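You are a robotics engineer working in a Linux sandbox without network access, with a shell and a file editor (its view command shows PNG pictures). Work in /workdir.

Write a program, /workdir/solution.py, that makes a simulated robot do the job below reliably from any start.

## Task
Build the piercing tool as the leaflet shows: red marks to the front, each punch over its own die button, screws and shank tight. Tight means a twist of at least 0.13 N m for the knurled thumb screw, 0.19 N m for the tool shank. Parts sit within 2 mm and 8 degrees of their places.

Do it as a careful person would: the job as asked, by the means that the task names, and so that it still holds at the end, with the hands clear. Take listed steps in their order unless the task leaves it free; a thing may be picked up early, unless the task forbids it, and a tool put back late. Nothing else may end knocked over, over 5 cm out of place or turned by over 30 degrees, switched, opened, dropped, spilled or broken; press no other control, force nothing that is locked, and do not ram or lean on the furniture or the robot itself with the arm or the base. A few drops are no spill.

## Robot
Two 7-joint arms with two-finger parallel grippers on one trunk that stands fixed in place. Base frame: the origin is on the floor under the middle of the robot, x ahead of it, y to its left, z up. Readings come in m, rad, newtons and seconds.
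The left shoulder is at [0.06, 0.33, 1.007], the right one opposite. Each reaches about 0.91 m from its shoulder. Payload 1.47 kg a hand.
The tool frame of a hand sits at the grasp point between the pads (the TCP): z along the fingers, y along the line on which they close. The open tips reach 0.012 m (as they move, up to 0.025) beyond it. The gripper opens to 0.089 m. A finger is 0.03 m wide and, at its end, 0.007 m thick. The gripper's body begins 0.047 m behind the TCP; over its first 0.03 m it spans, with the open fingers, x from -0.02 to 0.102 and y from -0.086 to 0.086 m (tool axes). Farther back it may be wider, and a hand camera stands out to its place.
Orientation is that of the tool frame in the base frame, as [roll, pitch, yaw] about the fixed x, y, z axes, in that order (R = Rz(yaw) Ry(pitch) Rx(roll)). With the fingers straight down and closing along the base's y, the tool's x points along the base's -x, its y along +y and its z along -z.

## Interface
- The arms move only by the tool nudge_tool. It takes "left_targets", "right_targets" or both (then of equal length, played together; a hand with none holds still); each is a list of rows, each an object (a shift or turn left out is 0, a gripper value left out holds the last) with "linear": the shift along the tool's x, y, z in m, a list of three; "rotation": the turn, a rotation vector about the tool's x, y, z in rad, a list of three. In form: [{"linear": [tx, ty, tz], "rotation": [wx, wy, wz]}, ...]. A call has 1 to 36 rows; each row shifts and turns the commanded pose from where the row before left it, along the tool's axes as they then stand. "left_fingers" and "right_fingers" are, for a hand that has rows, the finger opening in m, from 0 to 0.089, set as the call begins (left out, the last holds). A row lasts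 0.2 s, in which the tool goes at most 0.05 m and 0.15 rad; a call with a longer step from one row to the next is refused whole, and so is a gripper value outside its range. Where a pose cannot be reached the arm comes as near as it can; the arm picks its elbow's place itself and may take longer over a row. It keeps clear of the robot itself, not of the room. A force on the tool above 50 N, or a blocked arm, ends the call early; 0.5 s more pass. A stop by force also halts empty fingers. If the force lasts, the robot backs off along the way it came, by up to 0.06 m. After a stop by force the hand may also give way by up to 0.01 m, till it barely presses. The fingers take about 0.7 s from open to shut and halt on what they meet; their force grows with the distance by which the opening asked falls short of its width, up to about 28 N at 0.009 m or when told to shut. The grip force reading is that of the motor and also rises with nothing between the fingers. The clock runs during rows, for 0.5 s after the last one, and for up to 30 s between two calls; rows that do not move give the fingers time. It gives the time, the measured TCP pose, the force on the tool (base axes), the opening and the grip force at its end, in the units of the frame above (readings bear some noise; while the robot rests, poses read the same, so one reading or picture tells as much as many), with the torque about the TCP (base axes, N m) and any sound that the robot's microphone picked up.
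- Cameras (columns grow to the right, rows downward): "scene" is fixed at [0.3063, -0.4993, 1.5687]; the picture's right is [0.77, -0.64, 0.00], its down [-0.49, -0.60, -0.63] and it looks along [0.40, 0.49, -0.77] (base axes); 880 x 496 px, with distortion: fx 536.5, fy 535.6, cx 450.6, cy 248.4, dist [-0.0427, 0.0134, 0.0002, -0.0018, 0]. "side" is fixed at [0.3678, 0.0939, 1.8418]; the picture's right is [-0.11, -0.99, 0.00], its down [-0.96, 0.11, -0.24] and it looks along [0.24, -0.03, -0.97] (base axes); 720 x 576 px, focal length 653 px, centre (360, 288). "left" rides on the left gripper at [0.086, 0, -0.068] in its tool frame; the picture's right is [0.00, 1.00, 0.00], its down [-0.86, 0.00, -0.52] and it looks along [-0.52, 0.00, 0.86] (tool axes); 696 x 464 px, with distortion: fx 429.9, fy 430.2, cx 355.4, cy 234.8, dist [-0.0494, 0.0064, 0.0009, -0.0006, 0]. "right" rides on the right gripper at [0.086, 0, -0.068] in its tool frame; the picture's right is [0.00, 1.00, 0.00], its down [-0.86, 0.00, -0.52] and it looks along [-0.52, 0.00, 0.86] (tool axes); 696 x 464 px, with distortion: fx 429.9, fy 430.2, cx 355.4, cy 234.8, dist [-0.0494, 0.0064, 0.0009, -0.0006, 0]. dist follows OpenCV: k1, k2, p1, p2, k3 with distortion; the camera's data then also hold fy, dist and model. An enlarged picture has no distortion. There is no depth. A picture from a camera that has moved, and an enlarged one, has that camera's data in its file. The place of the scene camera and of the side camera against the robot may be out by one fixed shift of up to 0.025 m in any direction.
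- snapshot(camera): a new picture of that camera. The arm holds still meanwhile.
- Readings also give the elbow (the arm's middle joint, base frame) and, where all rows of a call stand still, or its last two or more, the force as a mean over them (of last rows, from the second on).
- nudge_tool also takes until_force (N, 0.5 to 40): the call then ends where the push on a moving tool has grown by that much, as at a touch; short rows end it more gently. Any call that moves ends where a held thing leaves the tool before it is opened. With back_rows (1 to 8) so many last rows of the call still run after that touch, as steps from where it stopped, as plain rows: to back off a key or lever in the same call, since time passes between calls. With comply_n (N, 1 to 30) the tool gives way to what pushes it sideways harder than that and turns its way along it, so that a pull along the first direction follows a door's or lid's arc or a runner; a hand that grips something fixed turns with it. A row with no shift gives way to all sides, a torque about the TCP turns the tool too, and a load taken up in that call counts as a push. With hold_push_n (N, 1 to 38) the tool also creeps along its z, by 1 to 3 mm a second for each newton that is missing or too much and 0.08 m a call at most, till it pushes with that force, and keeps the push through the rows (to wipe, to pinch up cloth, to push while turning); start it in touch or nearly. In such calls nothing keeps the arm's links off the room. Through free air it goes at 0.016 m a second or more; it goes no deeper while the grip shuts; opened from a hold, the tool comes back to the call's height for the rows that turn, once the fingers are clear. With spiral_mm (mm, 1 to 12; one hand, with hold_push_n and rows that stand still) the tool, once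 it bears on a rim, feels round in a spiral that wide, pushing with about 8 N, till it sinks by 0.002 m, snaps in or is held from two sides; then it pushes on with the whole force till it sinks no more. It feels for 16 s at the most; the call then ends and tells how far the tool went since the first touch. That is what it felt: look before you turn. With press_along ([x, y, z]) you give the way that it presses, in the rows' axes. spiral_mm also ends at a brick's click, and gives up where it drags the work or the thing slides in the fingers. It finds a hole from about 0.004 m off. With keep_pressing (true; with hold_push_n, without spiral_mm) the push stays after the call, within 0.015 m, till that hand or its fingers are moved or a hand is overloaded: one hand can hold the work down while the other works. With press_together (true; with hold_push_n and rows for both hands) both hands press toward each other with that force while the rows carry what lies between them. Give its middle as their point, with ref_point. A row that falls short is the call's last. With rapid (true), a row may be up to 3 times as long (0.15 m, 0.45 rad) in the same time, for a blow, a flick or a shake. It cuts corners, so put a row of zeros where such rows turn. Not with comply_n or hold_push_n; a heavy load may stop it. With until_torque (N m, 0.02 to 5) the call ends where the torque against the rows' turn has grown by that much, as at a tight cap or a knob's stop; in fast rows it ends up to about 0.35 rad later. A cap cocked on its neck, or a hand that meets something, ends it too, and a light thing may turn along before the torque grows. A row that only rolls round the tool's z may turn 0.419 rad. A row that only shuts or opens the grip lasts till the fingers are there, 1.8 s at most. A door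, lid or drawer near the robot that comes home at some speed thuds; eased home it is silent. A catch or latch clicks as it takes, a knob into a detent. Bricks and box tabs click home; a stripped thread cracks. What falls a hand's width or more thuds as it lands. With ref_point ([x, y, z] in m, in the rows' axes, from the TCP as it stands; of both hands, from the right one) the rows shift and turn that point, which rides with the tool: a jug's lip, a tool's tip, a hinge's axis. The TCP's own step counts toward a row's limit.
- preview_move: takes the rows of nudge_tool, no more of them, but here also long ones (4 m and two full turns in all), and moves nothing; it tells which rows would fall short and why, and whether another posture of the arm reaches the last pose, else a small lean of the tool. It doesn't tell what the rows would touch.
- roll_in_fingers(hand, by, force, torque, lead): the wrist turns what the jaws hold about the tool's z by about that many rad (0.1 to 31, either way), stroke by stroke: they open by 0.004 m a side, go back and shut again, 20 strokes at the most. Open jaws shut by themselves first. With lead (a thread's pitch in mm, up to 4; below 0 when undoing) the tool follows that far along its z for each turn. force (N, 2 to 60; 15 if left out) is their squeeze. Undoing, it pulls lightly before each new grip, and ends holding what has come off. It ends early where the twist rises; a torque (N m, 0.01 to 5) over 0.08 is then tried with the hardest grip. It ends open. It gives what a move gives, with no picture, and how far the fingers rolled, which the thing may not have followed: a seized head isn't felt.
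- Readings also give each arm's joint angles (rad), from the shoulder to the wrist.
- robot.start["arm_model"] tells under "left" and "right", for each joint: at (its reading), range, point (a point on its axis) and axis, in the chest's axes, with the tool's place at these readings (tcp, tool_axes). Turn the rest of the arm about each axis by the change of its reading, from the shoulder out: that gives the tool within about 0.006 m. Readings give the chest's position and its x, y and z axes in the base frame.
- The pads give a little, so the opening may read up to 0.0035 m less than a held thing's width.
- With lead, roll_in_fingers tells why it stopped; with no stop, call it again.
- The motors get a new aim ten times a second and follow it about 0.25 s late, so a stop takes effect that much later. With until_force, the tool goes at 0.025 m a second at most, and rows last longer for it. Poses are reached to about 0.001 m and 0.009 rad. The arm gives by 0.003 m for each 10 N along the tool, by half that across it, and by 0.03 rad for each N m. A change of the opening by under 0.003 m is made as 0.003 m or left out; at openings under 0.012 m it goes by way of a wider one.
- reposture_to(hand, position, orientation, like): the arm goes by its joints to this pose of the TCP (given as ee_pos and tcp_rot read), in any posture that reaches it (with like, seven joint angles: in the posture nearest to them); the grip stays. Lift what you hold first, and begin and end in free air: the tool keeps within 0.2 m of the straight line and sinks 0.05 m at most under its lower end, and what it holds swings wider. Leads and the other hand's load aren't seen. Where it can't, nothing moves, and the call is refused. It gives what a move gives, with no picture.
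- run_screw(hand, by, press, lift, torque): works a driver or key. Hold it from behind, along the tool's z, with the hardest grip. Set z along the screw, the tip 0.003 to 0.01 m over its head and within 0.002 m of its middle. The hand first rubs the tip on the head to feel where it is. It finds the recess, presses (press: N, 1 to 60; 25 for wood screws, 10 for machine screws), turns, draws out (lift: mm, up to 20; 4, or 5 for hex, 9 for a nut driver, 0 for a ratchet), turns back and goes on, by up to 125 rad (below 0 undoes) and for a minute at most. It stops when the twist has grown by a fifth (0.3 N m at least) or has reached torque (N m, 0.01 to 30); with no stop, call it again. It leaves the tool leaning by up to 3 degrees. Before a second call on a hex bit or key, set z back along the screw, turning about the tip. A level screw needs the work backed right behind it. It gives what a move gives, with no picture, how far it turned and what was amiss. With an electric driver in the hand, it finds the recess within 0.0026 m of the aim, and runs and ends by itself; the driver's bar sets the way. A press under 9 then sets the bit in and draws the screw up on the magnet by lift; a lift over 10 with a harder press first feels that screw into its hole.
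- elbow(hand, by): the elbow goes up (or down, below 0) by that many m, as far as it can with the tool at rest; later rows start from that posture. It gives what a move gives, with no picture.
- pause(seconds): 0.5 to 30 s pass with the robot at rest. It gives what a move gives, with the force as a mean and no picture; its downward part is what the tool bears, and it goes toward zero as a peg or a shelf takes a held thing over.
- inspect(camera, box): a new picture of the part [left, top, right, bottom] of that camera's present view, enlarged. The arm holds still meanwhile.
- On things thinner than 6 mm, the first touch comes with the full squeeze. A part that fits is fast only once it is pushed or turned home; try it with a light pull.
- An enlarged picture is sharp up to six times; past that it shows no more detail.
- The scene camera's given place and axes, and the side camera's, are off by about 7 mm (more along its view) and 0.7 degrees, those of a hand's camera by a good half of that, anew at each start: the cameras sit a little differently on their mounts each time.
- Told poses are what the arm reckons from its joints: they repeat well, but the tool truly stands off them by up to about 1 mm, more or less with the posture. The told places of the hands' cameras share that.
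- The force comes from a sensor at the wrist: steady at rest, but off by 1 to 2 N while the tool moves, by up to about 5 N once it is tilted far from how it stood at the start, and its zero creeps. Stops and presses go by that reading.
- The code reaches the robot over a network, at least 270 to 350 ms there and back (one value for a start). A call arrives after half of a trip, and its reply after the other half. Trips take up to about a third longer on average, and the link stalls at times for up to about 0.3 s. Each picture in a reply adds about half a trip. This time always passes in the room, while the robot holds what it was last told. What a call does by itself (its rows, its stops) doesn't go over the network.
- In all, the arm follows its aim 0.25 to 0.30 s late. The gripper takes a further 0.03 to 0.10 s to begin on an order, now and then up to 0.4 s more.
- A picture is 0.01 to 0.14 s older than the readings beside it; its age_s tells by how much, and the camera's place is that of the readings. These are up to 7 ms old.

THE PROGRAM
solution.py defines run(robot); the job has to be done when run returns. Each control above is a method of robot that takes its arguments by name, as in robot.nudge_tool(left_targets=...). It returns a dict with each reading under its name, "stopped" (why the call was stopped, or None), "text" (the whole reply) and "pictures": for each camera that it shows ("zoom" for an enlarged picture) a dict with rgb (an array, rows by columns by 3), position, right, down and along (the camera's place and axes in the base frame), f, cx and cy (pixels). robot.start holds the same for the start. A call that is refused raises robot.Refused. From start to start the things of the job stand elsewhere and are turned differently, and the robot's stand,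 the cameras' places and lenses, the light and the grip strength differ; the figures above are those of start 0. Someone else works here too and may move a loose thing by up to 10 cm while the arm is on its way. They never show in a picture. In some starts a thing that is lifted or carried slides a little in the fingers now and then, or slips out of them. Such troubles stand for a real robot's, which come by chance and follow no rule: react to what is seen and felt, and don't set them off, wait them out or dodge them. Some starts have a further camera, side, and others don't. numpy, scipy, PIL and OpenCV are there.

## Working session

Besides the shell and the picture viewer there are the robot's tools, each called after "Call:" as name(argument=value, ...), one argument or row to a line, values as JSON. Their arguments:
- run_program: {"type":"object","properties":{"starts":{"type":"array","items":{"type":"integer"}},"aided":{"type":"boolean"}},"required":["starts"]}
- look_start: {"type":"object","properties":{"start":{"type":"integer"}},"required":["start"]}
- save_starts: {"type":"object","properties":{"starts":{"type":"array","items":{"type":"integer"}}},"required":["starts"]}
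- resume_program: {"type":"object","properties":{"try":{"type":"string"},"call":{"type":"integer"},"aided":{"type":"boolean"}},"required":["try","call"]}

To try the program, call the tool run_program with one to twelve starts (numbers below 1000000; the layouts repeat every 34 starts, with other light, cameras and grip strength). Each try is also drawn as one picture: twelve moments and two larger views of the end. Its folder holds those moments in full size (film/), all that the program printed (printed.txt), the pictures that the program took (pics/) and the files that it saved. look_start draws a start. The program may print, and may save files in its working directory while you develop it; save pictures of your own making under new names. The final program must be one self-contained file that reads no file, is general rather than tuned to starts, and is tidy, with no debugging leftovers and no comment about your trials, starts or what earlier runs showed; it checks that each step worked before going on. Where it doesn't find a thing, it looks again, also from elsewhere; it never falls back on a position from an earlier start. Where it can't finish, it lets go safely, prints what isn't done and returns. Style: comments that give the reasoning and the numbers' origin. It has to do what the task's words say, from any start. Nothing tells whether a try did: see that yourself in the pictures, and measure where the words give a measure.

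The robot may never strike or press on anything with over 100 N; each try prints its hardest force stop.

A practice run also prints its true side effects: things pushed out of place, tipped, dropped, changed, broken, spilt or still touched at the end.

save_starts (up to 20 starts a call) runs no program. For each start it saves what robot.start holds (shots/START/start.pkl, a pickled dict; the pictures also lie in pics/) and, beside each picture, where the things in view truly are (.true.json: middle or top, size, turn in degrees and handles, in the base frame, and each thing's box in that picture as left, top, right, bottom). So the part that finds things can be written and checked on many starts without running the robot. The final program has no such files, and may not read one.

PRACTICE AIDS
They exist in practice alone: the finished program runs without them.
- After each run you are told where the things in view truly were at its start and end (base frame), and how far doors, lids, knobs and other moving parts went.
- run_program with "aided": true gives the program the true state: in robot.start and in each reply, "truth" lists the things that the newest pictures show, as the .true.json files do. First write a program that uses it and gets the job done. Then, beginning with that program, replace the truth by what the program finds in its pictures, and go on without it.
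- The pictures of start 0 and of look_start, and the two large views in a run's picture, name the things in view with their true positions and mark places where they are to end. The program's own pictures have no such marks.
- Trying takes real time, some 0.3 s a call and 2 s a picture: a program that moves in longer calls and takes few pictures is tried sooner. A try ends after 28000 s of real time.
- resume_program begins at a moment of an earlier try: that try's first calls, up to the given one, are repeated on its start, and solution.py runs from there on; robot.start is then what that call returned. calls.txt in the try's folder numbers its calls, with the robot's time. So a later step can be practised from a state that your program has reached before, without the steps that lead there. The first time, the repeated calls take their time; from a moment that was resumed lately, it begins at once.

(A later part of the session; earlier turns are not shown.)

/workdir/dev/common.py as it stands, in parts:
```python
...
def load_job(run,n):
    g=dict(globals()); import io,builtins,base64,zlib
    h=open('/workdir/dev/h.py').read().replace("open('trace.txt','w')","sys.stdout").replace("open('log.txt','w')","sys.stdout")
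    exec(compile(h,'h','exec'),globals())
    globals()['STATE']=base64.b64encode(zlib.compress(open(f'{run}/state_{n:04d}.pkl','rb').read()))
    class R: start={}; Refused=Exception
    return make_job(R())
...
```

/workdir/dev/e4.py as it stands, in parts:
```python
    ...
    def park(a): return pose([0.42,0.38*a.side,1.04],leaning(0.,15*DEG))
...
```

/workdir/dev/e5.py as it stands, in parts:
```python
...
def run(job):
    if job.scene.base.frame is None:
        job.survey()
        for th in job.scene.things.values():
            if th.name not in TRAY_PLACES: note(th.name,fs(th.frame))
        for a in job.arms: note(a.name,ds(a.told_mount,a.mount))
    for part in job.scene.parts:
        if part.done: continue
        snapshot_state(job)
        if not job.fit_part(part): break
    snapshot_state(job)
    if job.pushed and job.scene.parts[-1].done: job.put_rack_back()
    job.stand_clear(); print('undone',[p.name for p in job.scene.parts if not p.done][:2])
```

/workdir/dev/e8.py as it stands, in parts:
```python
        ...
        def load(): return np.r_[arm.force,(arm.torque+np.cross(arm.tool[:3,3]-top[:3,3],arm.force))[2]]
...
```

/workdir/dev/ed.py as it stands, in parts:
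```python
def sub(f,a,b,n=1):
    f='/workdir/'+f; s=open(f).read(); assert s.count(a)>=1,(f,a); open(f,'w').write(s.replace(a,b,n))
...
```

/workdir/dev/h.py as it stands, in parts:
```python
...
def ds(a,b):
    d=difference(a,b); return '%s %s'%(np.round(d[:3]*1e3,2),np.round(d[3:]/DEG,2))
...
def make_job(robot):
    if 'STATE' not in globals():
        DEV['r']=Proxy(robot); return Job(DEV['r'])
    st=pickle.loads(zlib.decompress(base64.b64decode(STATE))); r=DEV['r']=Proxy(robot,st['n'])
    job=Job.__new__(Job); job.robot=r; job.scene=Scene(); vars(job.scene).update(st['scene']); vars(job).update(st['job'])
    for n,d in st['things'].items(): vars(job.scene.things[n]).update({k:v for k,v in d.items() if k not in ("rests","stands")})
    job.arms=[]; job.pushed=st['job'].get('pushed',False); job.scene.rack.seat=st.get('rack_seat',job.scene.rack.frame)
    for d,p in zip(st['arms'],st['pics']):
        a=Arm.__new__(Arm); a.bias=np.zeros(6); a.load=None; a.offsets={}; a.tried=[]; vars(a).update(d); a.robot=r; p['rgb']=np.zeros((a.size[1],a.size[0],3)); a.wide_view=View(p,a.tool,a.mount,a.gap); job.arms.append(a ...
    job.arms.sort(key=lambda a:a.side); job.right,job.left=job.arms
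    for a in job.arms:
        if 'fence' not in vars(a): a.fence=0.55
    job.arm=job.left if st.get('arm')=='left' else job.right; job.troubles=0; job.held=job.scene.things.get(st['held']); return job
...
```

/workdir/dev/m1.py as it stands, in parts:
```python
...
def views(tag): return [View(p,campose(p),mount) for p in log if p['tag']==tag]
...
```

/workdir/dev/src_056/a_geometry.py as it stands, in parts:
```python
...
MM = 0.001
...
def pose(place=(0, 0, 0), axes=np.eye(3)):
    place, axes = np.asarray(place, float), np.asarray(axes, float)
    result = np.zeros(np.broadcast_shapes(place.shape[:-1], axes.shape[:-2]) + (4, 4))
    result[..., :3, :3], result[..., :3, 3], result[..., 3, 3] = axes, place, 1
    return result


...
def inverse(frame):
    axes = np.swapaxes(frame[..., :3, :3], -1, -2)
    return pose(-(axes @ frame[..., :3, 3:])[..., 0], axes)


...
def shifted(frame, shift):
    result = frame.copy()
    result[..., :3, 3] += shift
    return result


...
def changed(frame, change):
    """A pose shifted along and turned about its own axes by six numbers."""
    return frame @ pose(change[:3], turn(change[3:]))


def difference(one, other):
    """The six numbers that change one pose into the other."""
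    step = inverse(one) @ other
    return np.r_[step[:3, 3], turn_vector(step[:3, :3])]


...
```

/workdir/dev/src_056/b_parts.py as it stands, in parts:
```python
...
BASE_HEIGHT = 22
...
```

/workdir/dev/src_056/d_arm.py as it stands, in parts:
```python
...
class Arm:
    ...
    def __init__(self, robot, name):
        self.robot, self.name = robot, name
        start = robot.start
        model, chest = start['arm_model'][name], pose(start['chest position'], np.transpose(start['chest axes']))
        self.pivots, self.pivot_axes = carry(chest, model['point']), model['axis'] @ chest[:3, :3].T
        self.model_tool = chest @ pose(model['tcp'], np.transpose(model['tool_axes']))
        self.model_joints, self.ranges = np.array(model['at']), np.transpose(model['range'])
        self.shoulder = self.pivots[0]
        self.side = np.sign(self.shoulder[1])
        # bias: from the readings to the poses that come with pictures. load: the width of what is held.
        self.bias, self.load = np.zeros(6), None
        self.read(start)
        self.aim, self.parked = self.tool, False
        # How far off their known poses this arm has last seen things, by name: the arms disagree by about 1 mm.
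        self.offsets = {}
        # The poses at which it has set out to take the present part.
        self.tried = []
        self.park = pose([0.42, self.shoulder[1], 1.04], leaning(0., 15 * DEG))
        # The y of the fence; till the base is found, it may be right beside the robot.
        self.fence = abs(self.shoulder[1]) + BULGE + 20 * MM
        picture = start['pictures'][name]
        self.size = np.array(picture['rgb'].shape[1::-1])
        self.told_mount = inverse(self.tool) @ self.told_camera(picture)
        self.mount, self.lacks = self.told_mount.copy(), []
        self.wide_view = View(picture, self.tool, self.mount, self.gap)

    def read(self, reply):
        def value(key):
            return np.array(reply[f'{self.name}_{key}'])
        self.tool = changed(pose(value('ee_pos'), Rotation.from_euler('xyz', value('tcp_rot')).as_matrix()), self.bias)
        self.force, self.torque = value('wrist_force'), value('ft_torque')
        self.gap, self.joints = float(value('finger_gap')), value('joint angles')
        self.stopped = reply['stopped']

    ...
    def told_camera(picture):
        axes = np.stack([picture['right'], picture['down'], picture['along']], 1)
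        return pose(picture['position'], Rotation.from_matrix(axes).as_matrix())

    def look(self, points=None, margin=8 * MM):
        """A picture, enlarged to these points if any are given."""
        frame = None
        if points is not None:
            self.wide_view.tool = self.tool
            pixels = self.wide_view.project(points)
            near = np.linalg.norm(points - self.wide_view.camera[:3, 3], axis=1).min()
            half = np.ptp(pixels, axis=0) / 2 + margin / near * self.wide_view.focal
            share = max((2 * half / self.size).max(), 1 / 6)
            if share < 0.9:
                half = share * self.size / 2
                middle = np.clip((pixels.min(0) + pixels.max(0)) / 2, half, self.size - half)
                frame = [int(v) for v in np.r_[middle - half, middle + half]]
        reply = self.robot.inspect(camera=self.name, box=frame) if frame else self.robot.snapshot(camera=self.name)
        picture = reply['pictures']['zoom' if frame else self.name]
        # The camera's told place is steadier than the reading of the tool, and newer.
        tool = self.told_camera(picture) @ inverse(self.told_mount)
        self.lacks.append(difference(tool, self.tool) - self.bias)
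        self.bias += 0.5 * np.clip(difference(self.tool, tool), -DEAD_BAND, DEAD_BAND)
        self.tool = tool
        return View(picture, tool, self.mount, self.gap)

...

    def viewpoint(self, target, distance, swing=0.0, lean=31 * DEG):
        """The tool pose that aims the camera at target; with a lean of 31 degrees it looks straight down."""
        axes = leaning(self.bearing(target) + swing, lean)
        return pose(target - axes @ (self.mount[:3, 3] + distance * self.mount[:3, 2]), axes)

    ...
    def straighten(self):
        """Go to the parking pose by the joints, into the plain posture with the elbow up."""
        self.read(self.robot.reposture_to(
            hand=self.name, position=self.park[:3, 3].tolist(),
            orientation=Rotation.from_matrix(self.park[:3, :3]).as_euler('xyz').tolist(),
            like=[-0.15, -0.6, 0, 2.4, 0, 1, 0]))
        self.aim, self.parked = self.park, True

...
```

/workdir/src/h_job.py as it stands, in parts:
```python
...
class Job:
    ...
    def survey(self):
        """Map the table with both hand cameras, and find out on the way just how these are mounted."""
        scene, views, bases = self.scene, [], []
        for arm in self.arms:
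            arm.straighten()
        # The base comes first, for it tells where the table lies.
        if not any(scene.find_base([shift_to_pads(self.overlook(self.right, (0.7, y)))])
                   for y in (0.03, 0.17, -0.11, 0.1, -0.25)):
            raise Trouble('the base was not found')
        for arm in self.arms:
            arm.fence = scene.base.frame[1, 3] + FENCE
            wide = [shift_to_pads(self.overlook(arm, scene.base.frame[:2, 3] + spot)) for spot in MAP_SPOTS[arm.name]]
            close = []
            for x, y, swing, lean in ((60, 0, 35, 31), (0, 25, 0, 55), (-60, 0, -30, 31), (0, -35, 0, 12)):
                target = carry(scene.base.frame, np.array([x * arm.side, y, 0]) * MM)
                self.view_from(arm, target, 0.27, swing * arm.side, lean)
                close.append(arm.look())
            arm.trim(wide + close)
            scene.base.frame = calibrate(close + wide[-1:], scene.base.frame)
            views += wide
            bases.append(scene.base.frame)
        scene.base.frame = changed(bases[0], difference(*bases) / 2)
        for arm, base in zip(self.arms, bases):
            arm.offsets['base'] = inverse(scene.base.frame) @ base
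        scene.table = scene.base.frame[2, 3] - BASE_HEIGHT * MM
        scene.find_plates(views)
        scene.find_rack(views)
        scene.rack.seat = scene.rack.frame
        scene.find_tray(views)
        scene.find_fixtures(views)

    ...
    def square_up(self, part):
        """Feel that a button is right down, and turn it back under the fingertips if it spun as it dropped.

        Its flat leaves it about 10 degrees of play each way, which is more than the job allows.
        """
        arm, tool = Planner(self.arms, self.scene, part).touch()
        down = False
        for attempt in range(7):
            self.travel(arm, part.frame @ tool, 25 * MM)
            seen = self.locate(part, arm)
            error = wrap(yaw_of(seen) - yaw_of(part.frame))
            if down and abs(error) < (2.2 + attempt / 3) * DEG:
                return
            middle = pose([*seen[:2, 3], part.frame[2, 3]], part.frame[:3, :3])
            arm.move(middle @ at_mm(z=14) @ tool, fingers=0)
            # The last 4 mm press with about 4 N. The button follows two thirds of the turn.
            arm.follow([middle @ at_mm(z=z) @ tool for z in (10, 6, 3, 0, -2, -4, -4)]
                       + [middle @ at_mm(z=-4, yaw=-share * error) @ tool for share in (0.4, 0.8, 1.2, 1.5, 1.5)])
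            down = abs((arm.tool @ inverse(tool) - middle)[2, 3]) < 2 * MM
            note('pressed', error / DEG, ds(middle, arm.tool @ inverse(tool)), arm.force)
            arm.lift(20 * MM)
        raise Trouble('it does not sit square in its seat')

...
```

```bash
cd /workdir; awk '$1>=150&&$1<=300' runs/056_start40/log.txt | grep -E "placed|pressed|button|went|no route" | sed -E 's/\[np.float.*//' | cut -c1-150; awk '$1>=214&&$1<=226' runs/056_start40/trace.txt | cut -c1-250
```

```text
150 pressed 3.5129303859096694 [ 0.19  0.44 -2.11] [-0.03  0.3  -5.16] [-0.3  0.4  2.9]
153 placed [-0.28 -0.21 -0.07] [ 0.01 -0.01  1.94] 0.92 
155 pressed 1.9400469418717134 [-0.01  0.77 -2.02] [ 0.43 -0.02 -2.99] [-0.7 -0.1  3. ]
158 placed [-0.23 -0.09  0.14] [ 0.   -0.01  0.98] 0.93 
160 pressed 0.976259412497924 [-0.39  0.4  -2.02] [-0.04  0.08 -1.35] [-0.7 -0.1  3. ]
163 placed [-0.29 -0.17  0.3 ] [ 0.   -0.01 -0.01] 0.92 
165 pressed -0.01169983214022565 [-0.04  0.22 -1.8 ] [0.08 0.06 0.18] [-0.7  0.   2.8]
168 placed [-0.33 -0.2   0.29] [ 0.01 -0.01 -0.01] 0.92 
168 square die button  3.8 r az90 l30 at [ 0  9 14] w17 d8.3 spare 302 72 tw -27 40 to [710  50 766] y-0
186 went to [0.29 0.31 8.5 ] [ 0.    0.11 -0.02] [-0.1  0.1 -0.6] None
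190 placed [-0.17 -0.04 -0.17] [-0.   -0.01 -0.47] 0.93 
192 pressed -0.4668547623301285 [-0.32 -0.25 -1.83] [-0.24 -0.28  0.42] [-0.3 -0.1  2.6]
195 placed [-0.14 -0.11 -0.19] [ 0.01 -0.    0.5 ] 0.93 
195 oblong die button  2.0 r az80 l35 at [ 2  9 15] w17 d8.3 spare 301 94 tw -22 52 to [710  10 766] y-0
215 went to [0.67 0.09 7.05] [-0.14  0.11 -0.11] [ 0.3  0.1 -0.3] None
219 placed [ 0.14  0.24 -0.15] [-0.01  0.    1.14] 0.89 
221 pressed 1.1355584900273203 [-0.15  0.39 -2.18] [ 0.06 -0.09 -1.59] [-0.6 -0.1  3. ]
224 placed [ 0.24  0.15 -0.15] [-0.01  0.01  0.04] 0.89 
226 pressed 0.043030516129949854 [-0.23  0.67 -2.13] [ 0.32 -0.38 -0.  ] [-0.4  0.   2.8]
229 placed [ 0.28  0.07 -0.16] [-0.    0.01  0.54] 0.89 
231 pressed 0.5442769361361494 [-0.45  0.57 -2.32] [-0.26 -0.02 -0.59] [-0.3 -0.1  2.9]
234 placed [ 0.2   0.21 -0.3 ] [-0.01  0.01  0.01] 0.9 
236 pressed 0.00788004409242477 [-0.28  0.65 -2.29] [-0.01  0.04  0.13] [0.  0.1 2.3]
239 placed [ 0.12  0.18 -0.15] [-0.01  0.    0.  ] 0.9 
241 pressed 0.0016757114146214438 [-1.02 -0.09 -2.11] [0.21 0.21 0.02] [0.  0.  2.5]
244 placed [ 0.14  0.11 -0.22] [-0.    0.    0.01] 0.9 
246 pressed 0.011049134615678911 [ 0.09  0.27 -2.41] [ 0.2  -0.09 -0.21] [-0.3 -0.1  2.4]
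249 placed [ 0.17  0.23 -0.07] [-0.01  0.01  0.05] 0.89 
251 pressed 0.046120078887652335 [-0.63  0.67 -2.68] [ 0.24 -0.14 -0.25] [0.8 0.8 2.2]
252 TROUBLE oblong die button it does not sit square in its seat
265 placed [1.37 1.02 0.35] [ 0.02 -0.01  0.5 ] 0.84 
267 pressed 0.5010303257311093 [ 0.15 -0.07 -2.39] [ 0.05 -0.2  -0.51] [0.4 0.6 2.2]
271 placed [ 0.4   0.23 -0.09] [-0.01  0.02  0.02] 0.87 
273 pressed 0.01865420173680211 [ 0.46  0.28 -2.65] [-0.02 -0.23 -0.06] [1.5 0.7 2.2]
277 placed [0.04 0.16 0.03] [-0.01  0.   -0.02] 0.87 
279 pressed -0.022795468739749487 [-0.26  0.32 -2.52] [ 0.09 -0.07  0.04] [0.4 1.1 1.8]
282 placed [-0.    0.08 -0.03] [-0.    0.    0.06] 0.86 
284 pressed 0.061484277445038205 [-0.27  0.56 -2.46] [0.17 0.24 0.02] [ 1.3 -0.2  2. ]
287 placed [-0.17  0.07  0.09] [-0.   -0.01  0.5 ] 0.88 
289 pressed 0.4977065195962847 [-0.03  0.13 -2.18] [-0.35 -0.08 -0.97] [ 0.4 -0.5  2.1]
292 placed [-0.43  0.15  0.22] [-0.01 -0.02  0.  ] 0.86 
294 pressed 0.001400387545589544 [-0.67  0.51 -2.22] [0.2  0.04 0.1 ] [0.1 0.6 2.1]
297 placed [-0.28  0.06  0.47] [-0.   -0.01 -0.  ] 0.88 
299 pressed -0.0023846113932547656 [ 0.23 -0.11 -2.27] [-0.11  0.01 -0.11] [-0.3 -0.4  2. ]
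300 TROUBLE oblong die button it does not sit square in its seat
214 462.2 nudge r 3 {} [705.   10.3 817. ] [ 0.68  0.82 -0.17  1.46 -0.63  0.49  1.27] F [ 0.4  0.3 -0.4] T [-0.03  0.05 -0.03] gap 0.0177 
215 464.7 nudge r 8 {'until_force': 12} [705.   10.1 807.6] [ 0.68  0.84 -0.18  1.46 -0.63  0.47  1.28] F [ 0.3  0.1 -0.3] T [ 0.    0.02 -0.02] gap 0.0177 
216 465.9 nudge r 1 {'right_fingers': 0.0227} [705.2  10.2 808. ] [ 0.68  0.84 -0.18  1.46 -0.63  0.47  1.28] F [ 0.4  0.4 -0.2] T [-0.05  0.04 -0.05] gap 0.0228 
217 468.1 nudge r 6 {} [704.7  11.  880.8] [ 0.66  0.71 -0.14  1.46 -0.58  0.59  1.18] F [ 0.4  0.3 -0.6] T [-0.06  0.01 -0.05] gap 0.0228 
218 469.7 nudge r 3 {'right_fingers': 0.025} [707.   10.8 859.8] [ 0.74  0.75 -0.25  1.51 -0.7   0.47  1.35] F [ 0.8  0.4 -0.4] T [-0.04  0.04 -0.06] gap 0.0257 
220 472.1 nudge r 5 {'right_fingers': 0.0} [706.6  10.1 821.7] [ 0.76  0.82 -0.28  1.51 -0.73  0.41  1.41] F [ 0.5  0.4 -0.5] T [-0.04  0.01 -0.04] gap 0.0 
221 475.4 nudge r 12 {} [707.   10.7 806. ] [ 0.77  0.86 -0.29  1.48 -0.72  0.43  1.44] F [-0.6 -0.1  3. ] T [-0.07  0.02 -0.04] gap 0.0 
222 476.6 nudge r 2 {} [707.2  10.7 824.6] [ 0.77  0.82 -0.28  1.49 -0.71  0.45  1.41] F [ 0.5  0.4 -0.3] T [-0.05  0.04 -0.05] gap 0.0 
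223 478.4 nudge r 4 {'right_fingers': 0.025} [706.1  10.6 858.3] [ 0.74  0.75 -0.25  1.51 -0.69  0.47  1.34] F [ 0.5  0.2 -0.6] T [-0.04  0.01 -0.03] gap 0.0248 
225 480.8 nudge r 5 {'right_fingers': 0.0} [706.1  10.1 822.1] [ 0.76  0.82 -0.28  1.51 -0.72  0.42  1.4 ] F [ 0.2  0.1 -0.3] T [ 0.    0.   -0.02] gap 0.0 
226 484.1 nudge r 12 {} [706.9  10.7 805.9] [ 0.78  0.86 -0.3   1.49 -0.73  0.4   1.43] F [-0.4  0.   2.8] T [-0.05  0.01 -0.05] gap 0.0 
```

```bash
cd /workdir; python3 - <<'EOF'
import glob,re,numpy as np
for r in sorted(glob.glob('runs/04[7-9]*')+glob.glob('runs/05[0126]*')):
    try: L=open(r+'/log.txt').read().split('\n')
    except: continue
    z=[float(re.findall(r'\[([^\]]*)\]',l)[0].split()[2]) for l in L if ' pressed ' in l]
    w=[l for l in L if re.match(r'\d+ (base|left|right) ',l)][:1]
    if z: print(r,len(z),'min %.1f med %.1f max %.1f'%(min(z),np.median(z),max(z)),w[0][:50] if w else '')
EOF
sed -n 1,14p runs/056_start40/log.txt | cut -c1-120; grep -E "guide|went" runs/056_start40/log.txt | cut -c1-110 | head -24
```

```text
runs/048_start2 4 min -0.1 med 0.1 max 0.2 38 base [711.4  29.4 760.8] yaw -90.05 tilt 0.00
runs/049_start0 5 min -0.8 med 0.8 max 1.0 38 base [711.8  30.3 761.9] yaw -89.95 tilt 0.00
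runs/049_start8 5 min -0.2 med -0.1 max -0.0 38 base [711.3 129.6 761.1] yaw -90.07 tilt 0.00
runs/050_start39 4 min -0.3 med -0.1 max 0.3 38 base [711.5  30.3 760.9] yaw -89.92 tilt 0.00
runs/050_start44 4 min -0.5 med 0.1 max 0.3 38 base [711.3  79.9 760.8] yaw -90.08 tilt 0.00
runs/050_start45 4 min -0.9 med -0.3 max -0.1 38 base [710.4  29.7 761.3] yaw -90.03 tilt 0.00
runs/051_start39 5 min -0.6 med -0.3 max 0.0 38 base [711.5  30.3 761.1] yaw -89.94 tilt 0.00
runs/051_start45 4 min -0.9 med -0.4 max 0.1 39 base [710.5  29.7 761.5] yaw -89.99 tilt 0.00
runs/052_start35 4 min -0.9 med -0.1 max 0.6 38 base [711.8  29.6 760.6] yaw -89.95 tilt 0.00
runs/052_start41 4 min -0.9 med -0.4 max 0.3 38 base [711.1  30.1 761.7] yaw -89.99 tilt 0.00
runs/052_start46 4 min -0.4 med -0.3 max -0.1 38 base [710.6  30.1 761.2] yaw -89.98 tilt 0.00
runs/052_start49 4 min -0.9 med -0.2 max 0.8 38 base [712.2 -20.1 761.8] yaw -89.97 tilt 0.00
runs/056_start36 4 min 0.0 med 0.3 max 0.7 39 base [710.6  30.3 761.3] yaw -89.95 tilt 0.00
runs/056_start38 4 min -0.2 med -0.2 max -0.1 38 base [710.8 129.9 761.4] yaw -89.97 tilt 0.00
runs/056_start40 62 min -2.9 med -2.4 max -1.8 38 base [710.4  29.5 760.1] yaw -90.03 tilt 0.00
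runs/056_start43 5 min -0.0 med 0.2 max 0.5 39 base [712.  -20.1 760.8] yaw -90.04 tilt 0.00
runs/056_start47 4 min -0.3 med 0.2 max 0.4 38 base [711.3 130.1 761.1] yaw -89.94 tilt 0.00
38 base [710.4  29.5 760.1] yaw -90.03 tilt 0.00
38 tray [ 702.1 -280.9  762.1] yaw -68.11 tilt 0.00
38 stand [556.3  34.7 738.1] yaw -76.49 tilt 0.00
38 leaflet [936.5  36.5 744.1] yaw -91.00 tilt 0.00
38 rack [702.8 302.3 738.1] yaw -76.67 tilt 0.00
38 packing plate [573.1 270.8 756. ] yaw -76.84 tilt 0.67
38 die plate [704.2 208.5 752.7] yaw -55.67 tilt 3.89
38 stripper plate [816.1  73.8 738.8] yaw 103.76 tilt 0.66
38 punch holder [895.1 389.8 742.7] yaw -135.91 tilt 2.83
38 backing plate [556.   34.7 755.8] yaw -76.27 tilt 2.49
38 right [ 0.97 -3.72  4.26] [-0.18 -0.02  0.03]
38 left [0.44 2.72 9.  ] [ 0.13 -0.39  0.25]
38 left dowel pin  0.2 r az100 l20 at [ 0  0 30] w8 d0.0 spare 177 64 tw -25 26 to [691  61 748] y-0
41 seen [ 0.77  0.38 -0.12] [0.   0.   0.05] 0.71
49 guide [ 0.31 -0.55 -2.36] [-0.    0.   -0.01] 0.83
52 guide [ 0.27 -0.37 -2.76] [ 0.    0.   -0.01] 0.76
54 went to [-0.19  0.63  1.38] [0.19 0.07 0.05] [-1.8 -0.9  3.9] None
69 guide [ 0.18 -0.46 -2.64] [0.   0.   0.03] 0.82
74 guide [ 0.41 -0.19 -2.58] [0.   0.   0.08] 0.91
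75 went to [0.09 0.78 1.07] [ 0.2  -0.25 -0.12] [-1.  -0.9  3.9] None
89 guide [0.25 0.95 1.71] [-0.   -0.   -0.03] 0.81
92 guide [0.38 1.12 1.41] [-0. -0. -0.] 0.79
96 went to [0.3  0.59 4.88] [ 0.02  0.18 -0.  ] [ 0.9  0.5 -1. ] None
109 guide [0.53 0.94 1.35] [-0. -0. -0.] 0.88
116 guide [0.26 1.21 1.16] [-0.   -0.    0.01] 0.86
120 went to [ 0.53  0.66 -0.41] [ 0.18 -0.17  0.32] [ 0.5  0.2 -1.7] None
134 guide [-0.27 -0.44 -0.1 ] [ 0.   -0.   -0.01] 0.64
138 guide [-0.39 -0.71 -0.12] [ 0.   -0.    0.07] 0.72
139 went to [-0.38  0.13  8.48] [-0.08  0.12  0.  ] [ 0.4  0.4 -0.2] None
179 guide [-0.37 -0.01 -0.74] [0.   0.   0.34] 0.64
185 guide [-0.26  0.1  -0.98] [0.   0.   0.38] 0.59
186 went to [0.29 0.31 8.5 ] [ 0.    0.11 -0.02] [-0.1  0.1 -0.6] None
206 guide [ 0.99  0.1  -1.05] [0.   0.   0.43] 0.69
210 guide [-0.02  0.01 -1.21] [0.   0.   0.43] 0.65
215 went to [0.67 0.09 7.05] [-0.14  0.11 -0.11] [ 0.3  0.1 -0.3] None
```

```bash
cd /workdir; python3 - <<'EOF'
import glob,re,numpy as np,pickle
np.set_printoptions(precision=1,suppress=True)
rows=[]
for r in sorted(glob.glob('runs/04[7-9]*')+glob.glob('runs/05[0126]*')):
    try: L=open(r+'/log.txt').read().split('\n'); st=pickle.load(open(sorted(glob.glob(r+'/state_*'))[0],'rb'))
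    except Exception as e: continue
    if st['n']>45: continue
    T={int(l.split()[0]):l.split()[3] for l in open(r+'/trace.txt')}
    off={a['name'][0]:a['offsets']['base'][:3,3]*1e3 for a in st['arms']}
    z={'l':[],'r':[]}
    for l in L:
        if ' pressed ' in l: z[T[int(l.split()[0])]].append(float(re.findall(r'\[([^\]]*)\]',l)[0].split()[2]))
    print(r[5:],'r off',off['r'],*['%s z %.1f (less offset %.1f)'%(k,np.mean(v),np.mean(v)-off[k][2]) for k,v in z.items() if v])
    rows+=[(np.mean(v),np.mean(v)-off[k][2]) for k,v in z.items() if v]
print(np.std(rows,0),np.mean(rows,0))
EOF
sed -n 1,60p src/c_vision.py | head -5; grep -n "def calibrate" -A48 src/c_vision.py; grep -n "def shift_to_pads" -A16 src/*.py
```

```text
048_start0 r off [-0.  -0.4 -0.9]
048_start2 r off [-0.2 -0.5 -0.4] l z 0.1 (less offset -0.4) r z 0.2 (less offset 0.7)
049_start0 r off [-0.  -0.6 -0.9] l z 0.8 (less offset -0.1) r z -0.8 (less offset 0.1)
049_start8 r off [-0.  -0.4 -0.4] l z -0.1 (less offset -0.5) r z -0.2 (less offset 0.2)
050_start39 r off [ 0.1 -0.   0. ] l z -0.2 (less offset -0.1) r z 0.3 (less offset 0.3)
050_start44 r off [-0.1 -0.5 -0.2] l z 0.3 (less offset 0.2) r z -0.3 (less offset -0.1)
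050_start45 r off [ 0.1 -0.1 -0.3] l z -0.1 (less offset -0.4) r z -0.7 (less offset -0.4)
051_start39 r off [ 0.1 -0.  -0.1] l z -0.3 (less offset -0.5) r z -0.2 (less offset -0.0)
051_start45 r off [ 0.  -0.1 -0.3] l z 0.1 (less offset -0.2) r z -0.8 (less offset -0.6)
052_start35 r off [ 0.9  0.4 -0.7] l z 0.5 (less offset -0.1) r z -0.7 (less offset -0.1)
052_start41 r off [-0.3  0.2 -0.3] l z 0.1 (less offset -0.2) r z -0.7 (less offset -0.4)
052_start46 r off [-0.2  0.1 -0.1] l z -0.2 (less offset -0.4) r z -0.4 (less offset -0.3)
052_start49 r off [0.4 0.9 0.6] l z -0.9 (less offset -0.3) r z 0.6 (less offset 0.0)
056_start36 r off [-0.5 -0.3 -0. ] l z 0.2 (less offset 0.2) r z 0.7 (less offset 0.7)
056_start38 r off [-0.9  0.4  0.1] l z -0.2 (less offset -0.1) r z -0.2 (less offset -0.3)
056_start40 r off [-0.5 -1.  -1.8] r z -2.3 (less offset -0.5)
056_start43 r off [ 0.7  0.5 -0.3] l z 0.3 (less offset 0.0) r z 0.0 (less offset 0.4)
056_start47 r off [-0.1 -0.2 -0.1] l z 0.0 (less offset -0.1) r z 0.4 (less offset 0.5)
[0.6 0.3] [-0.1 -0.1]


# ---------------------------------------------------------------- vision
# How far a first guess may be off, along (m) and about (rad) the thing's own axes.
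FREE = (0.03, 0.03, 0.03, 0.5, 0.5, 0.5)
169:def calibrate(views, base):
170-    """Find where the camera of these views sits on its tool, in place, and return the base's pose.
171-
172-    Each view shows the level base from another side, and the open pads at their known
173-    place. Told poses are off by up to 1 mm and bevels blur the base's size, hence its
174-    distance, so every sighting is allowed that much for itself.
175-    """
176-    mount, sightings = views[0].mount, []
177-    for view, shape in product(views, (BASE, PADS)):
178-        found = fit_near(view, shape, base if shape is BASE else view.tool @ PADS_ON_TOOL)
179-        if found:
180-            sight = np.r_[carry(inverse(found.frame), view.camera[:3, 3]), 0, 0, 0] * 0.008
181-            slack = np.diag(np.square([0.5 * MM] * 3 + [DEG, DEG, 0.1 * DEG if shape is BASE else DEG]))
182-            weigh = np.linalg.cholesky(np.linalg.inv(found.spread + slack + np.outer(sight, sight))).T
183-            sightings.append((view.tool, inverse(view.camera) @ found.frame, shape is BASE, weigh))
184-    if sum(is_base for _, _, is_base, _ in sightings) < 2:
185-        raise Trouble('the base cannot be made out from close by')
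186-
187-    def poses(state):
188-        return changed(mount, state[:6]), changed(base, np.insert(state[6:], 3, [0, 0]))
189-
190-    def misses(state):
191-        camera, place = poses(state)
192-        return np.concatenate([state[:6] / np.repeat([5 * MM, DEG], 3)] + [
193-            weigh @ difference(tool @ camera @ seen, place if is_base else tool @ PADS_ON_TOOL)
194-            for tool, seen, is_base, weigh in sightings])
195-    mount[:], base = poses(least_squares(misses, np.zeros(10), loss='soft_l1', x_scale=MM).x)
196-    return base
197-
198-
199-def likeness(views, shape, frame, hidden_by=(), least=0.3, lenience=0.5):
200-    """How well the pictures bear out a shape at a pose, from 0 to 1.
201-
202-    Every loop counts alike, since the plates differ only in some of their holes. A marked
203-    plate must show red at its mark. least: the share of the edges that must be in sight.
204-    lenience: the share of the face that may have another colour than its own.
205-    """
206-    edges, tints = [], {shape.hue: [], RED: []}
207-    for view in views:
208-        screens = view.fingers + list(hidden_by)
209-        edges.append(measure_edges(view, shape, frame, 0.6 * MM, screens)[3:])
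210-        for hue, points in ((shape.hue, shape.face), (RED, shape.mark)):
211-            if hue is not None and points is not None:
212-                points = carry(frame, points)
213-                tints[hue] += list(hues(view.colours(points))[view.sees(points, screens), hue])
214-    plain, loops = map(np.concatenate, zip(*edges))
215-    if len(plain) < max(least * (~shape.under).sum(), 12):
216-        return 0.0
217-    numbers, counts = np.unique(loops, return_counts=True)
src/c_vision.py:160:def shift_to_pads(view):
src/c_vision.py-161-    """The view, with its camera shifted on the tool, in place, till it shows the open pads where they are."""
src/c_vision.py-162-    pads = view.tool @ PADS_ON_TOOL
src/c_vision.py-163-    found = fit_near(view, PADS, pads)
src/c_vision.py-164-    if found:
src/c_vision.py-165-        view.mount[:3, 3] += (pads - found.frame)[:3, 3] @ view.tool[:3, :3]
src/c_vision.py-166-    return view
src/c_vision.py-167-
src/c_vision.py-168-
src/c_vision.py-169-def calibrate(views, base):
src/c_vision.py-170-    """Find where the camera of these views sits on its tool, in place, and return the base's pose.
src/c_vision.py-171-
src/c_vision.py-172-    Each view shows the level base from another side, and the open pads at their known
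src/c_vision.py-173-    place. Told poses are off by up to 1 mm and bevels blur the base's size, hence its
src/c_vision.py-174-    distance, so every sighting is allowed that much for itself.
src/c_vision.py-175-    """
src/c_vision.py-176-    mount, sightings = views[0].mount, []
```

```bash
cd /workdir; python3 - <<'EOF'
exec(open('/workdir/dev/ed.py').read())
f='src/d_arm.py'
sub(f,"""        # bias: from the readings to the poses that come with pictures. load: the width of what is held.
        self.bias, self.load = np.zeros(6), None
""","""        # bias: from the readings to the poses that come with pictures. shift: from those to the
        # places that both arms go by. load: the width of what is held.
        self.bias, self.shift, self.load = np.zeros(6), np.zeros(3), None
""")
sub(f,"""        # How far off their known poses this arm has last seen things, by name: the arms disagree by about 1 mm.
""","""        # How far off their known poses this arm has last seen things, by name: it errs by about 1 mm.
""")
sub(f,"""        self.tool = changed(pose(value('ee_pos'), Rotation.from_euler('xyz', value('tcp_rot')).as_matrix()), self.bias)
""","""        axes = Rotation.from_euler('xyz', value('tcp_rot')).as_matrix()
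        self.tool = changed(pose(value('ee_pos') + self.shift, axes), self.bias)
""")
sub(f,"""        tool = self.told_camera(picture) @ inverse(self.told_mount)
""","""        tool = shifted(self.told_camera(picture) @ inverse(self.told_mount), self.shift)
""")
sub(f,"""    def viewpoint(self""","""    def align(self, shift, views):
        \"\"\"Shift all poses of this arm from now on, and those of these views.\"\"\"
        self.shift, self.tool, self.aim = shift, shifted(self.tool, shift), shifted(self.aim, shift)
        for view in views:
            view.tool = shifted(view.tool, shift)

    def viewpoint(self""")
sub(f,"position=self.park[:3, 3].tolist()","position=(self.park[:3, 3] - self.shift).tolist()")
f='src/h_job.py'
sub(f,"""        scene, views, bases = self.scene, [], []
""","""        scene, maps, bases = self.scene, [], []
""")
sub(f,"""            views += wide
""","""            maps.append(wide)
""")
sub(f,"""        scene.base.frame = changed(bases[0], difference(*bases) / 2)
        for arm, base in zip(self.arms, bases):
            arm.offsets['base'] = inverse(scene.base.frame) @ base
        scene.table = scene.base.frame[2, 3] - BASE_HEIGHT * MM
""","""        # Stretched out, the arms disagree about places by some mm; both are made to go by the mean.
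        scene.base.frame = changed(bases[0], difference(*bases) / 2)
        for arm, base, wide in zip(self.arms, bases, maps):
            arm.align((scene.base.frame - base)[:3, 3], wide)
        scene.table, views = scene.base.frame[2, 3] - BASE_HEIGHT * MM, maps[0] + maps[1]
""")
sub(f,"""            down = abs((arm.tool @ inverse(tool) - middle)[2, 3]) < 2 * MM
""","""            # A button that stands proud stops the tips higher, and an empty seat not at all.
            down = -2.7 * MM < (arm.tool @ inverse(tool) - middle)[2, 3] < 2 * MM
""")
sub('dev/h.py',"a.bias=np.zeros(6); a.load","a.bias=np.zeros(6); a.shift=np.zeros(3); a.load")
sub('dev/e5.py',"ds(a.told_mount,a.mount))","ds(a.told_mount,a.mount),a.shift*1e3)")
EOF
grep -n "class View" -A32 src/c_vision.py; grep -n "def shifted" -A8 src/a_geometry.py; OMP_NUM_THREADS=1 python3 dev/dry.py 6 2>&1 | cut -c1-150; dev/build.sh dev/h.py dev/e5.py; cp -r src dev/src_057
```

```text
12:class View:
13-    """One picture with the camera that took it."""
14-
15-    def __init__(self, picture, tool, mount, gap):
16-        self.tool, self.mount, self.gap = tool, mount, gap
17-        self.fingers = [solid.moved(tool) for solid in finger_solids(gap)]
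18-        self.focal = np.array([picture['f'], picture.get('fy', picture['f'])])
19-        self.centre = np.array([picture['cx'], picture['cy']]) - 0.5
20-        self.lens = picture.get('dist', [0] * 5)
21-        self.rgb = picture['rgb'].astype(np.float32)
22-        # Edges are judged on a log scale, so that shade and exposure matter little;
23-        # the offset keeps the grain of dark areas down.
24-        self.tone = np.log(cv2.GaussianBlur(self.rgb, (0, 0), 0.8) + 25)
25-
26-    @property
27-    def camera(self):
28-        return self.tool @ self.mount
29-
30-    def project(self, points):
31-        local = carry(inverse(self.camera), points)
32-        x, y = np.moveaxis(local[..., :2] / np.maximum(local[..., 2:], 1e-3), -1, 0)
33-        k1, k2, p1, p2, k3 = self.lens
34-        r2 = np.minimum(x * x + y * y, 2)
35-        scale = 1 + r2 * (k1 + r2 * (k2 + r2 * k3))
36-        bent = np.stack([x * scale + 2 * p1 * x * y + p2 * (r2 + 2 * x * x),
37-                         y * scale + 2 * p2 * x * y + p1 * (r2 + 2 * y * y)], -1)
38-        return bent * self.focal + self.centre
39-
40-    def sees(self, points, hidden_by=()):
41-        """Which points lie in the picture with nothing known in front of them."""
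42-        pixels, eye = self.project(points), self.camera[:3, 3]
43-        seen = ((pixels > 3) & (pixels < np.array(self.rgb.shape[1::-1]) - 4)).all(-1)
44-        for solid in hidden_by:
53:def shifted(frame, shift):
54-    result = frame.copy()
55-    result[..., :3, 3] += shift
56-    return result
57-
58-
59-def turned_about(frame, point, vector):
60-    axes = turn(vector)
61-    return pose(point - axes @ point, axes) @ frame
6 done t 973 {'x': 2, 'reposture': 2, 'nudge': 364, 'elbow': 12} ymax [-0.11 -0.17] [] cpu 16
    stripper plate  16.7 l az180 l45 at [ 4  0 14] w56 d0.0 spare 6 324 tw 80 71 to [576 280 757] y-135
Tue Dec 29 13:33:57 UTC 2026
```

Call:
run_program(
  starts=[40,37,48,50],
  aided=true,
)

```text
start 40: the program ran to its end; ended at 1931 s after 900 calls; force stops 0; side effects: none; picture: runs/057_start40/film.png
truly, at the start (base frame, m): packing plate middle [0.572, 0.272, 0.761], turned -77.0 degrees; die plate middle [0.704, 0.209, 0.761], turned -55.0 degrees; stripper plate middle [0.816, 0.075, 0.746], turned 104.0 degrees; punch holder middle [0.895, 0.391, 0.761], turned -136.0 degrees; backing plate middle [0.556, 0.035, 0.762], turned -76.0 degrees; round die button middle [0.574, -0.253, 0.77], turned -68.0 degrees; round punch middle [0.629, -0.231, 0.772], turned -68.0 degrees; square die button middle [0.593, -0.299, 0.77], turned -68.0 degrees; square punch middle [0.648, -0.277, 0.772], turned -68.0 degrees; oblong die button middle [0.612, -0.346, 0.77], turned -68.0 degrees; oblong punch middle [0.666, -0.324, 0.772], turned -68.0 degrees; triangular die button middle [0.63, -0.392, 0.77], turned -68.0 degrees; triangular punch middle [0.685, -0.37, 0.772], turned -68.0 degrees; dowel pin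 middle [0.68, -0.21, 0.769], turned -68.0 degrees; die spring middle [0.736, -0.188, 0.792], turned -68.0 degrees; dowel pin middle [0.699, -0.257, 0.769], turned -68.0 degrees
truly, at the end (base frame, m): packing plate middle [0.711, 0.03, 0.765], turned -90.0 degrees; die plate middle [0.712, 0.029, 0.774], turned -90.0 degrees; stripper plate middle [0.711, 0.029, 0.787], turned -90.0 degrees; punch holder middle [0.711, 0.03, 0.835], turned -90.0 degrees; backing plate middle [0.711, 0.03, 0.842], turned -90.0 degrees; round die button middle [0.712, 0.073, 0.774], turned -89.0 degrees; round punch middle [0.711, 0.073, 0.812], turned -89.0 degrees; square die button middle [0.712, 0.05, 0.774], turned -91.0 degrees; square punch middle [0.711, 0.05, 0.812], turned -90.0 degrees; oblong die button middle [0.712, 0.009, 0.774], turned -93.0 degrees; oblong punch middle [0.711, 0.01, 0.812], turned -96.0 degrees; triangular die button middle [0.712, -0.014, 0.774], turned -92.0 degrees; triangular punch middle [0.711, -0.013, 0.812], turned -91.0 degrees; dowel pin middle [0.692, 0.061, 0.774], turned -93.0 degrees; die spring middle [0.711, 0.108, 0.79], turned -89.0 degrees; dowel pin middle [0.73, -0.019, 0.774], turned -93.0 degrees
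left die spring: it has moved in the fingers
punch holder: it has not gone right down
undone []

start 37: the program ran to its end; ended at 2094 s after 932 calls; force stops 0; side effects: none; picture: runs/057_start37/film.png
truly, at the start (base frame, m): packing plate middle [0.551, 0.335, 0.761], turned -86.0 degrees; die plate middle [0.637, 0.34, 0.764], turned -86.0 degrees; stripper plate middle [0.784, 0.365, 0.764], turned 118.0 degrees; punch holder middle [0.771, 0.212, 0.757], turned 15.0 degrees; backing plate middle [0.572, 0.155, 0.762], turned -124.0 degrees; round die button middle [0.566, -0.137, 0.77], turned -96.0 degrees; round punch middle [0.625, -0.144, 0.772], turned -96.0 degrees; square die button middle [0.561, -0.187, 0.77], turned -96.0 degrees; square punch middle [0.619, -0.193, 0.772], turned -96.0 degrees; oblong die button middle [0.555, -0.237, 0.77], turned -96.0 degrees; oblong punch middle [0.614, -0.243, 0.772], turned -96.0 degrees; triangular die button middle [0.55, -0.286, 0.77], turned -96.0 degrees; triangular punch middle [0.609, -0.293, 0.772], turned -96.0 degrees; dowel pin middle [0.679, -0.15, 0.769], turned -96.0 degrees; die spring middle [0.739, -0.156, 0.792], turned -96.0 degrees; dowel pin middle [0.674, -0.199, 0.769], turned -96.0 degrees
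truly, at the end (base frame, m): packing plate middle [0.711, 0.03, 0.765], turned -90.0 degrees; die plate middle [0.712, 0.03, 0.774], turned -90.0 degrees; stripper plate middle [0.711, 0.03, 0.787], turned -90.0 degrees; punch holder middle [0.711, 0.03, 0.835], turned -90.0 degrees; backing plate middle [0.711, 0.03, 0.842], turned 90.0 degrees; round die button middle [0.713, 0.073, 0.774], turned -90.0 degrees; round punch middle [0.711, 0.073, 0.812], turned -88.0 degrees; square die button middle [0.713, 0.05, 0.774], turned -89.0 degrees; square punch middle [0.711, 0.05, 0.812], turned -88.0 degrees; oblong die button middle [0.713, 0.01, 0.774], turned -89.0 degrees; oblong punch middle [0.711, 0.01, 0.812], turned -84.0 degrees; triangular die button middle [0.713, -0.013, 0.774], turned -91.0 degrees; triangular punch middle [0.711, -0.013, 0.812], turned -89.0 degrees; dowel pin middle [0.692, 0.061, 0.774], turned -89.0 degrees; die spring middle [0.711, 0.107, 0.79], turned -108.0 degrees; dowel pin middle [0.73, -0.019, 0.773], turned -124.0 degrees
left thumb screw: it has not gone right down
left die spring: it has moved in the fingers
punch holder: it is not where it was
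round punch: it slipped out of the fingers
square punch: it slipped out of the fingers
backing plate: it slipped out of the fingers
undone []

start 48: the program ran to its end; ended at 1875 s after 855 calls; force stops 0; side effects: none; picture: runs/057_start48/film.png
truly, at the start (base frame, m): packing plate middle [0.571, 0.391, 0.761], turned -97.0 degrees; die plate middle [0.647, 0.195, 0.746], turned -105.0 degrees; stripper plate middle [0.742, 0.37, 0.764], turned -97.0 degrees; punch holder middle [0.816, 0.31, 0.774], turned 87.0 degrees; backing plate middle [0.551, 0.12, 0.762], turned -98.0 degrees; round die button middle [0.568, -0.241, 0.77], turned -67.0 degrees; round punch middle [0.623, -0.219, 0.772], turned -67.0 degrees; square die button middle [0.587, -0.288, 0.77], turned -67.0 degrees; square punch middle [0.642, -0.265, 0.772], turned -67.0 degrees; oblong die button middle [0.607, -0.334, 0.77], turned -67.0 degrees; oblong punch middle [0.661, -0.311, 0.772], turned -67.0 degrees; triangular die button middle [0.626, -0.38, 0.77], turned -67.0 degrees; triangular punch middle [0.68, -0.357, 0.772], turned -67.0 degrees; dowel pin middle [0.673, -0.198, 0.769], turned -67.0 degrees; die spring middle [0.729, -0.175, 0.792], turned -67.0 degrees; dowel pin middle [0.693, -0.244, 0.769], turned -67.0 degrees
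truly, at the end (base frame, m): packing plate middle [0.711, 0.03, 0.765], turned -90.0 degrees; die plate middle [0.711, 0.03, 0.774], turned -90.0 degrees; stripper plate middle [0.712, 0.03, 0.787], turned -90.0 degrees; punch holder middle [0.711, 0.03, 0.835], turned -90.0 degrees; backing plate middle [0.711, 0.03, 0.842], turned -90.0 degrees; round die button middle [0.712, 0.073, 0.774], turned -89.0 degrees; round punch middle [0.711, 0.073, 0.812], turned -103.0 degrees; square die button middle [0.712, 0.049, 0.774], turned -89.0 degrees; square punch middle [0.712, 0.049, 0.812], turned -90.0 degrees; oblong die button middle [0.712, 0.01, 0.774], turned -92.0 degrees; oblong punch middle [0.711, 0.01, 0.812], turned -87.0 degrees; triangular die button middle [0.712, -0.013, 0.774], turned -88.0 degrees; triangular punch middle [0.711, -0.013, 0.812], turned -91.0 degrees; dowel pin middle [0.692, 0.061, 0.773], turned -97.0 degrees; die spring middle [0.712, 0.108, 0.79], turned -87.0 degrees; dowel pin middle [0.73, -0.019, 0.774], turned -89.0 degrees
right dowel pin: it has not gone right down
right thumb screw: it has moved in the fingers
right thumb screw: it has moved in the fingers
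right thumb screw: it has moved in the fingers
undone []

start 50: the program ran to its end; ended at 1958 s after 887 calls; force stops 0; side effects: none; picture: runs/057_start50/film.png
truly, at the start (base frame, m): packing plate middle [0.548, 0.29, 0.761], turned -82.0 degrees; die plate middle [0.627, 0.381, 0.758], turned -78.0 degrees; stripper plate middle [0.715, 0.198, 0.756], turned 68.0 degrees; punch holder middle [0.869, 0.366, 0.77], turned 10.0 degrees; backing plate middle [0.548, 0.077, 0.762], turned -86.0 degrees; round die button middle [0.59, -0.101, 0.77], turned -107.0 degrees; round punch middle [0.647, -0.118, 0.772], turned -107.0 degrees; square die button middle [0.576, -0.149, 0.77], turned -107.0 degrees; square punch middle [0.632, -0.166, 0.772], turned -107.0 degrees; oblong die button middle [0.561, -0.196, 0.77], turned -107.0 degrees; oblong punch middle [0.617, -0.214, 0.772], turned -107.0 degrees; triangular die button middle [0.546, -0.244, 0.77], turned -107.0 degrees; triangular punch middle [0.603, -0.262, 0.772], turned -107.0 degrees; dowel pin middle [0.699, -0.134, 0.769], turned -107.0 degrees; die spring middle [0.757, -0.152, 0.792], turned -107.0 degrees; dowel pin middle [0.685, -0.182, 0.769], turned -107.0 degrees
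truly, at the end (base frame, m): packing plate middle [0.711, 0.03, 0.765], turned -90.0 degrees; die plate middle [0.712, 0.03, 0.774], turned -90.0 degrees; stripper plate middle [0.711, 0.029, 0.787], turned -90.0 degrees; punch holder middle [0.711, 0.03, 0.835], turned -90.0 degrees; backing plate middle [0.711, 0.03, 0.842], turned -90.0 degrees; round die button middle [0.712, 0.073, 0.774], turned -90.0 degrees; round punch middle [0.711, 0.073, 0.812], turned -86.0 degrees; square die button middle [0.712, 0.05, 0.774], turned -90.0 degrees; square punch middle [0.711, 0.05, 0.812], turned -90.0 degrees; oblong die button middle [0.712, 0.01, 0.774], turned -91.0 degrees; oblong punch middle [0.711, 0.01, 0.812], turned -90.0 degrees; triangular die button middle [0.712, -0.013, 0.774], turned -89.0 degrees; triangular punch middle [0.711, -0.013, 0.812], turned -90.0 degrees; dowel pin middle [0.692, 0.061, 0.774], turned -89.0 degrees; die spring middle [0.711, 0.109, 0.79], turned -84.0 degrees; dowel pin middle [0.73, -0.019, 0.774], turned -146.0 degrees
round die button: it has moved in the fingers
square die button: it is not where it was
undone []
```

```bash
cd /workdir; for r in runs/057*; do echo $r; grep -E "^[0-9]+ right \[|TROUBLE|PUSH|FETCH|found|truth|no route|Traceback|across|mapped|slid|END" $r/log.txt | cut -c1-130; grep pressed $r/log.txt | sed -E 's/^[^[]*\[([^]]*)\].*/\1/' | awk '{printf "%s ",$3}'; echo; done
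```

```text
runs/057_start37
38 right [ 0.17  2.39 -7.22] [ 0.13 -0.09  0.12] [-0.03 -0.08 -0.1 ]
278 TROUBLE left thumb screw it has not gone right down
290 found 0.76 [729.1  60.7 766. ] yaw -89.96 tilt 0.00
290   truth [] mid [729.1  60.7 792. ] [ 0. -0.  1.]
308 across [ 0.37  0.67 -0.06] [ 0.35 -0.41  0.  ] 0.66 25
572 TROUBLE left die spring it has moved in the fingers
583 across [3.12 4.35 0.39] [ 5.75 -3.34 -0.  ] 0.49 -2
590 across [ 0.2  -0.16 -0.15] [ 1.25 -0.72  0.  ] 0.5 0
627 TROUBLE punch holder it is not where it was
639 found 0.89 [742.3 201.8 739. ] yaw 14.93 tilt 0.19
639   truth [([742.0, 202.0, 757.0], 15.0, 0)] mid [742.4 201.9 756. ] [0. 0. 1.]
672 TROUBLE round punch it slipped out of the fingers
686 found 0.73 [ 624.6 -143.5  745.4] yaw -96.18 tilt 0.00
686   truth [([625.0, -144.0, 772.0], -96.0, 0)] mid [ 624.6 -143.5  771.4] [0. 0. 1.]
713 TROUBLE square punch it slipped out of the fingers
726 found 0.77 [ 619.3 -193.2  745.4] yaw -96.18 tilt 0.00
726   truth [([619.0, -194.0, 772.0], -96.0, 0)] mid [ 619.3 -193.2  771.4] [0. 0. 1.]
745 across [-0.59  0.17  0.03] [ 0.09 -0.2  -0.01] 0.6 21
795 TROUBLE backing plate it slipped out of the fingers
808 found 0.86 [572.  154.1 756.6] yaw -123.79 tilt 0.24
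808   truth [([572.0, 154.0, 762.0], -124.0, 0)] mid [572.  154.1 760.6] [-0. -0.  1.]
932 END
-0.26 -0.47 -0.59 -0.15 
runs/057_start40
38 right [ 0.76 -4.08  4.35] [-0.32 -0.04  0.05] [ 1.14 -0.59  2.05]
235 stripper plate PUSH 19.1 l az-104 l35 at [-47  31  16] w0 d0.0 spare 52 18 tw -34 -31 to [834  88 738] y-143
254 mapped [-0.06  4.55 -0.  ] [ 0.   -0.    0.04] [833.7  88.4 737.3] yaw 125.91 tilt 1.79 [894.2 390.4 740.6] yaw -135.85 tilt 2
263 found 0.88 [833.3  88.4 737.2] yaw 125.85 tilt 0.28
263   truth [([834.0, 89.0, 746.0], 126.0, 0)] mid [833.3  88.4 743.2] [0. 0. 1.]
602 TROUBLE left die spring it has moved in the fingers
613 across [0.54 0.27 0.  ] [ 0.65 -0.78  0.  ] 0.44 -14
666 TROUBLE punch holder it has not gone right down
678 found 0.85 [710.7  29.6 816.3] yaw -89.93 tilt 0.12
678   truth [([711.0, 30.0, 835.0], -90.0, 0)] mid [710.7  29.6 833.3] [ 0. -0.  1.]
899 mapped [-0.25 -2.12 -0.  ] [-0.   -0.    0.04]
900 END
0.32 0.28 -0.02 -0.37 
runs/057_start48
38 right [ 2.8  -0.88 -5.43] [-0.37 -0.19  0.43] [0.04 0.04 0.16]
83 TROUBLE right dowel pin it has not gone right down
95 found 0.69 [730.7 -19.  749.3] yaw -89.90 tilt 0.00
95   truth [([730.0, -19.0, 773.0], -90.0, 0)] mid [730.7 -19.  772.8] [0. 0. 1.]
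451 TROUBLE right thumb screw it has moved in the fingers
455 TROUBLE right thumb screw it has moved in the fingers
465 across [1.1  7.49 1.65] [ 8.22  0.03 -0.03] 0.64 17
465 TROUBLE right thumb screw it has moved in the fingers
855 END
0.03 0.02 0.38 0.09 
runs/057_start50
38 right [ 2.21 -4.52  3.  ] [-0.36  0.11  0.26] [-0.11 -0.64 -0.33]
152 TROUBLE round die button it has moved in the fingers
181 TROUBLE square die button it is not where it was
208 found 0.69 [ 591.2 -217.   763.4] yaw -108.54 tilt 0.69
208   truth [([592.0, -217.0, 770.0], -108.0, 0)] mid [ 591.4 -217.   769.9] [-0.    0.01  1.  ]
887 END
0.28 0.15 0.01 -0.07 
```

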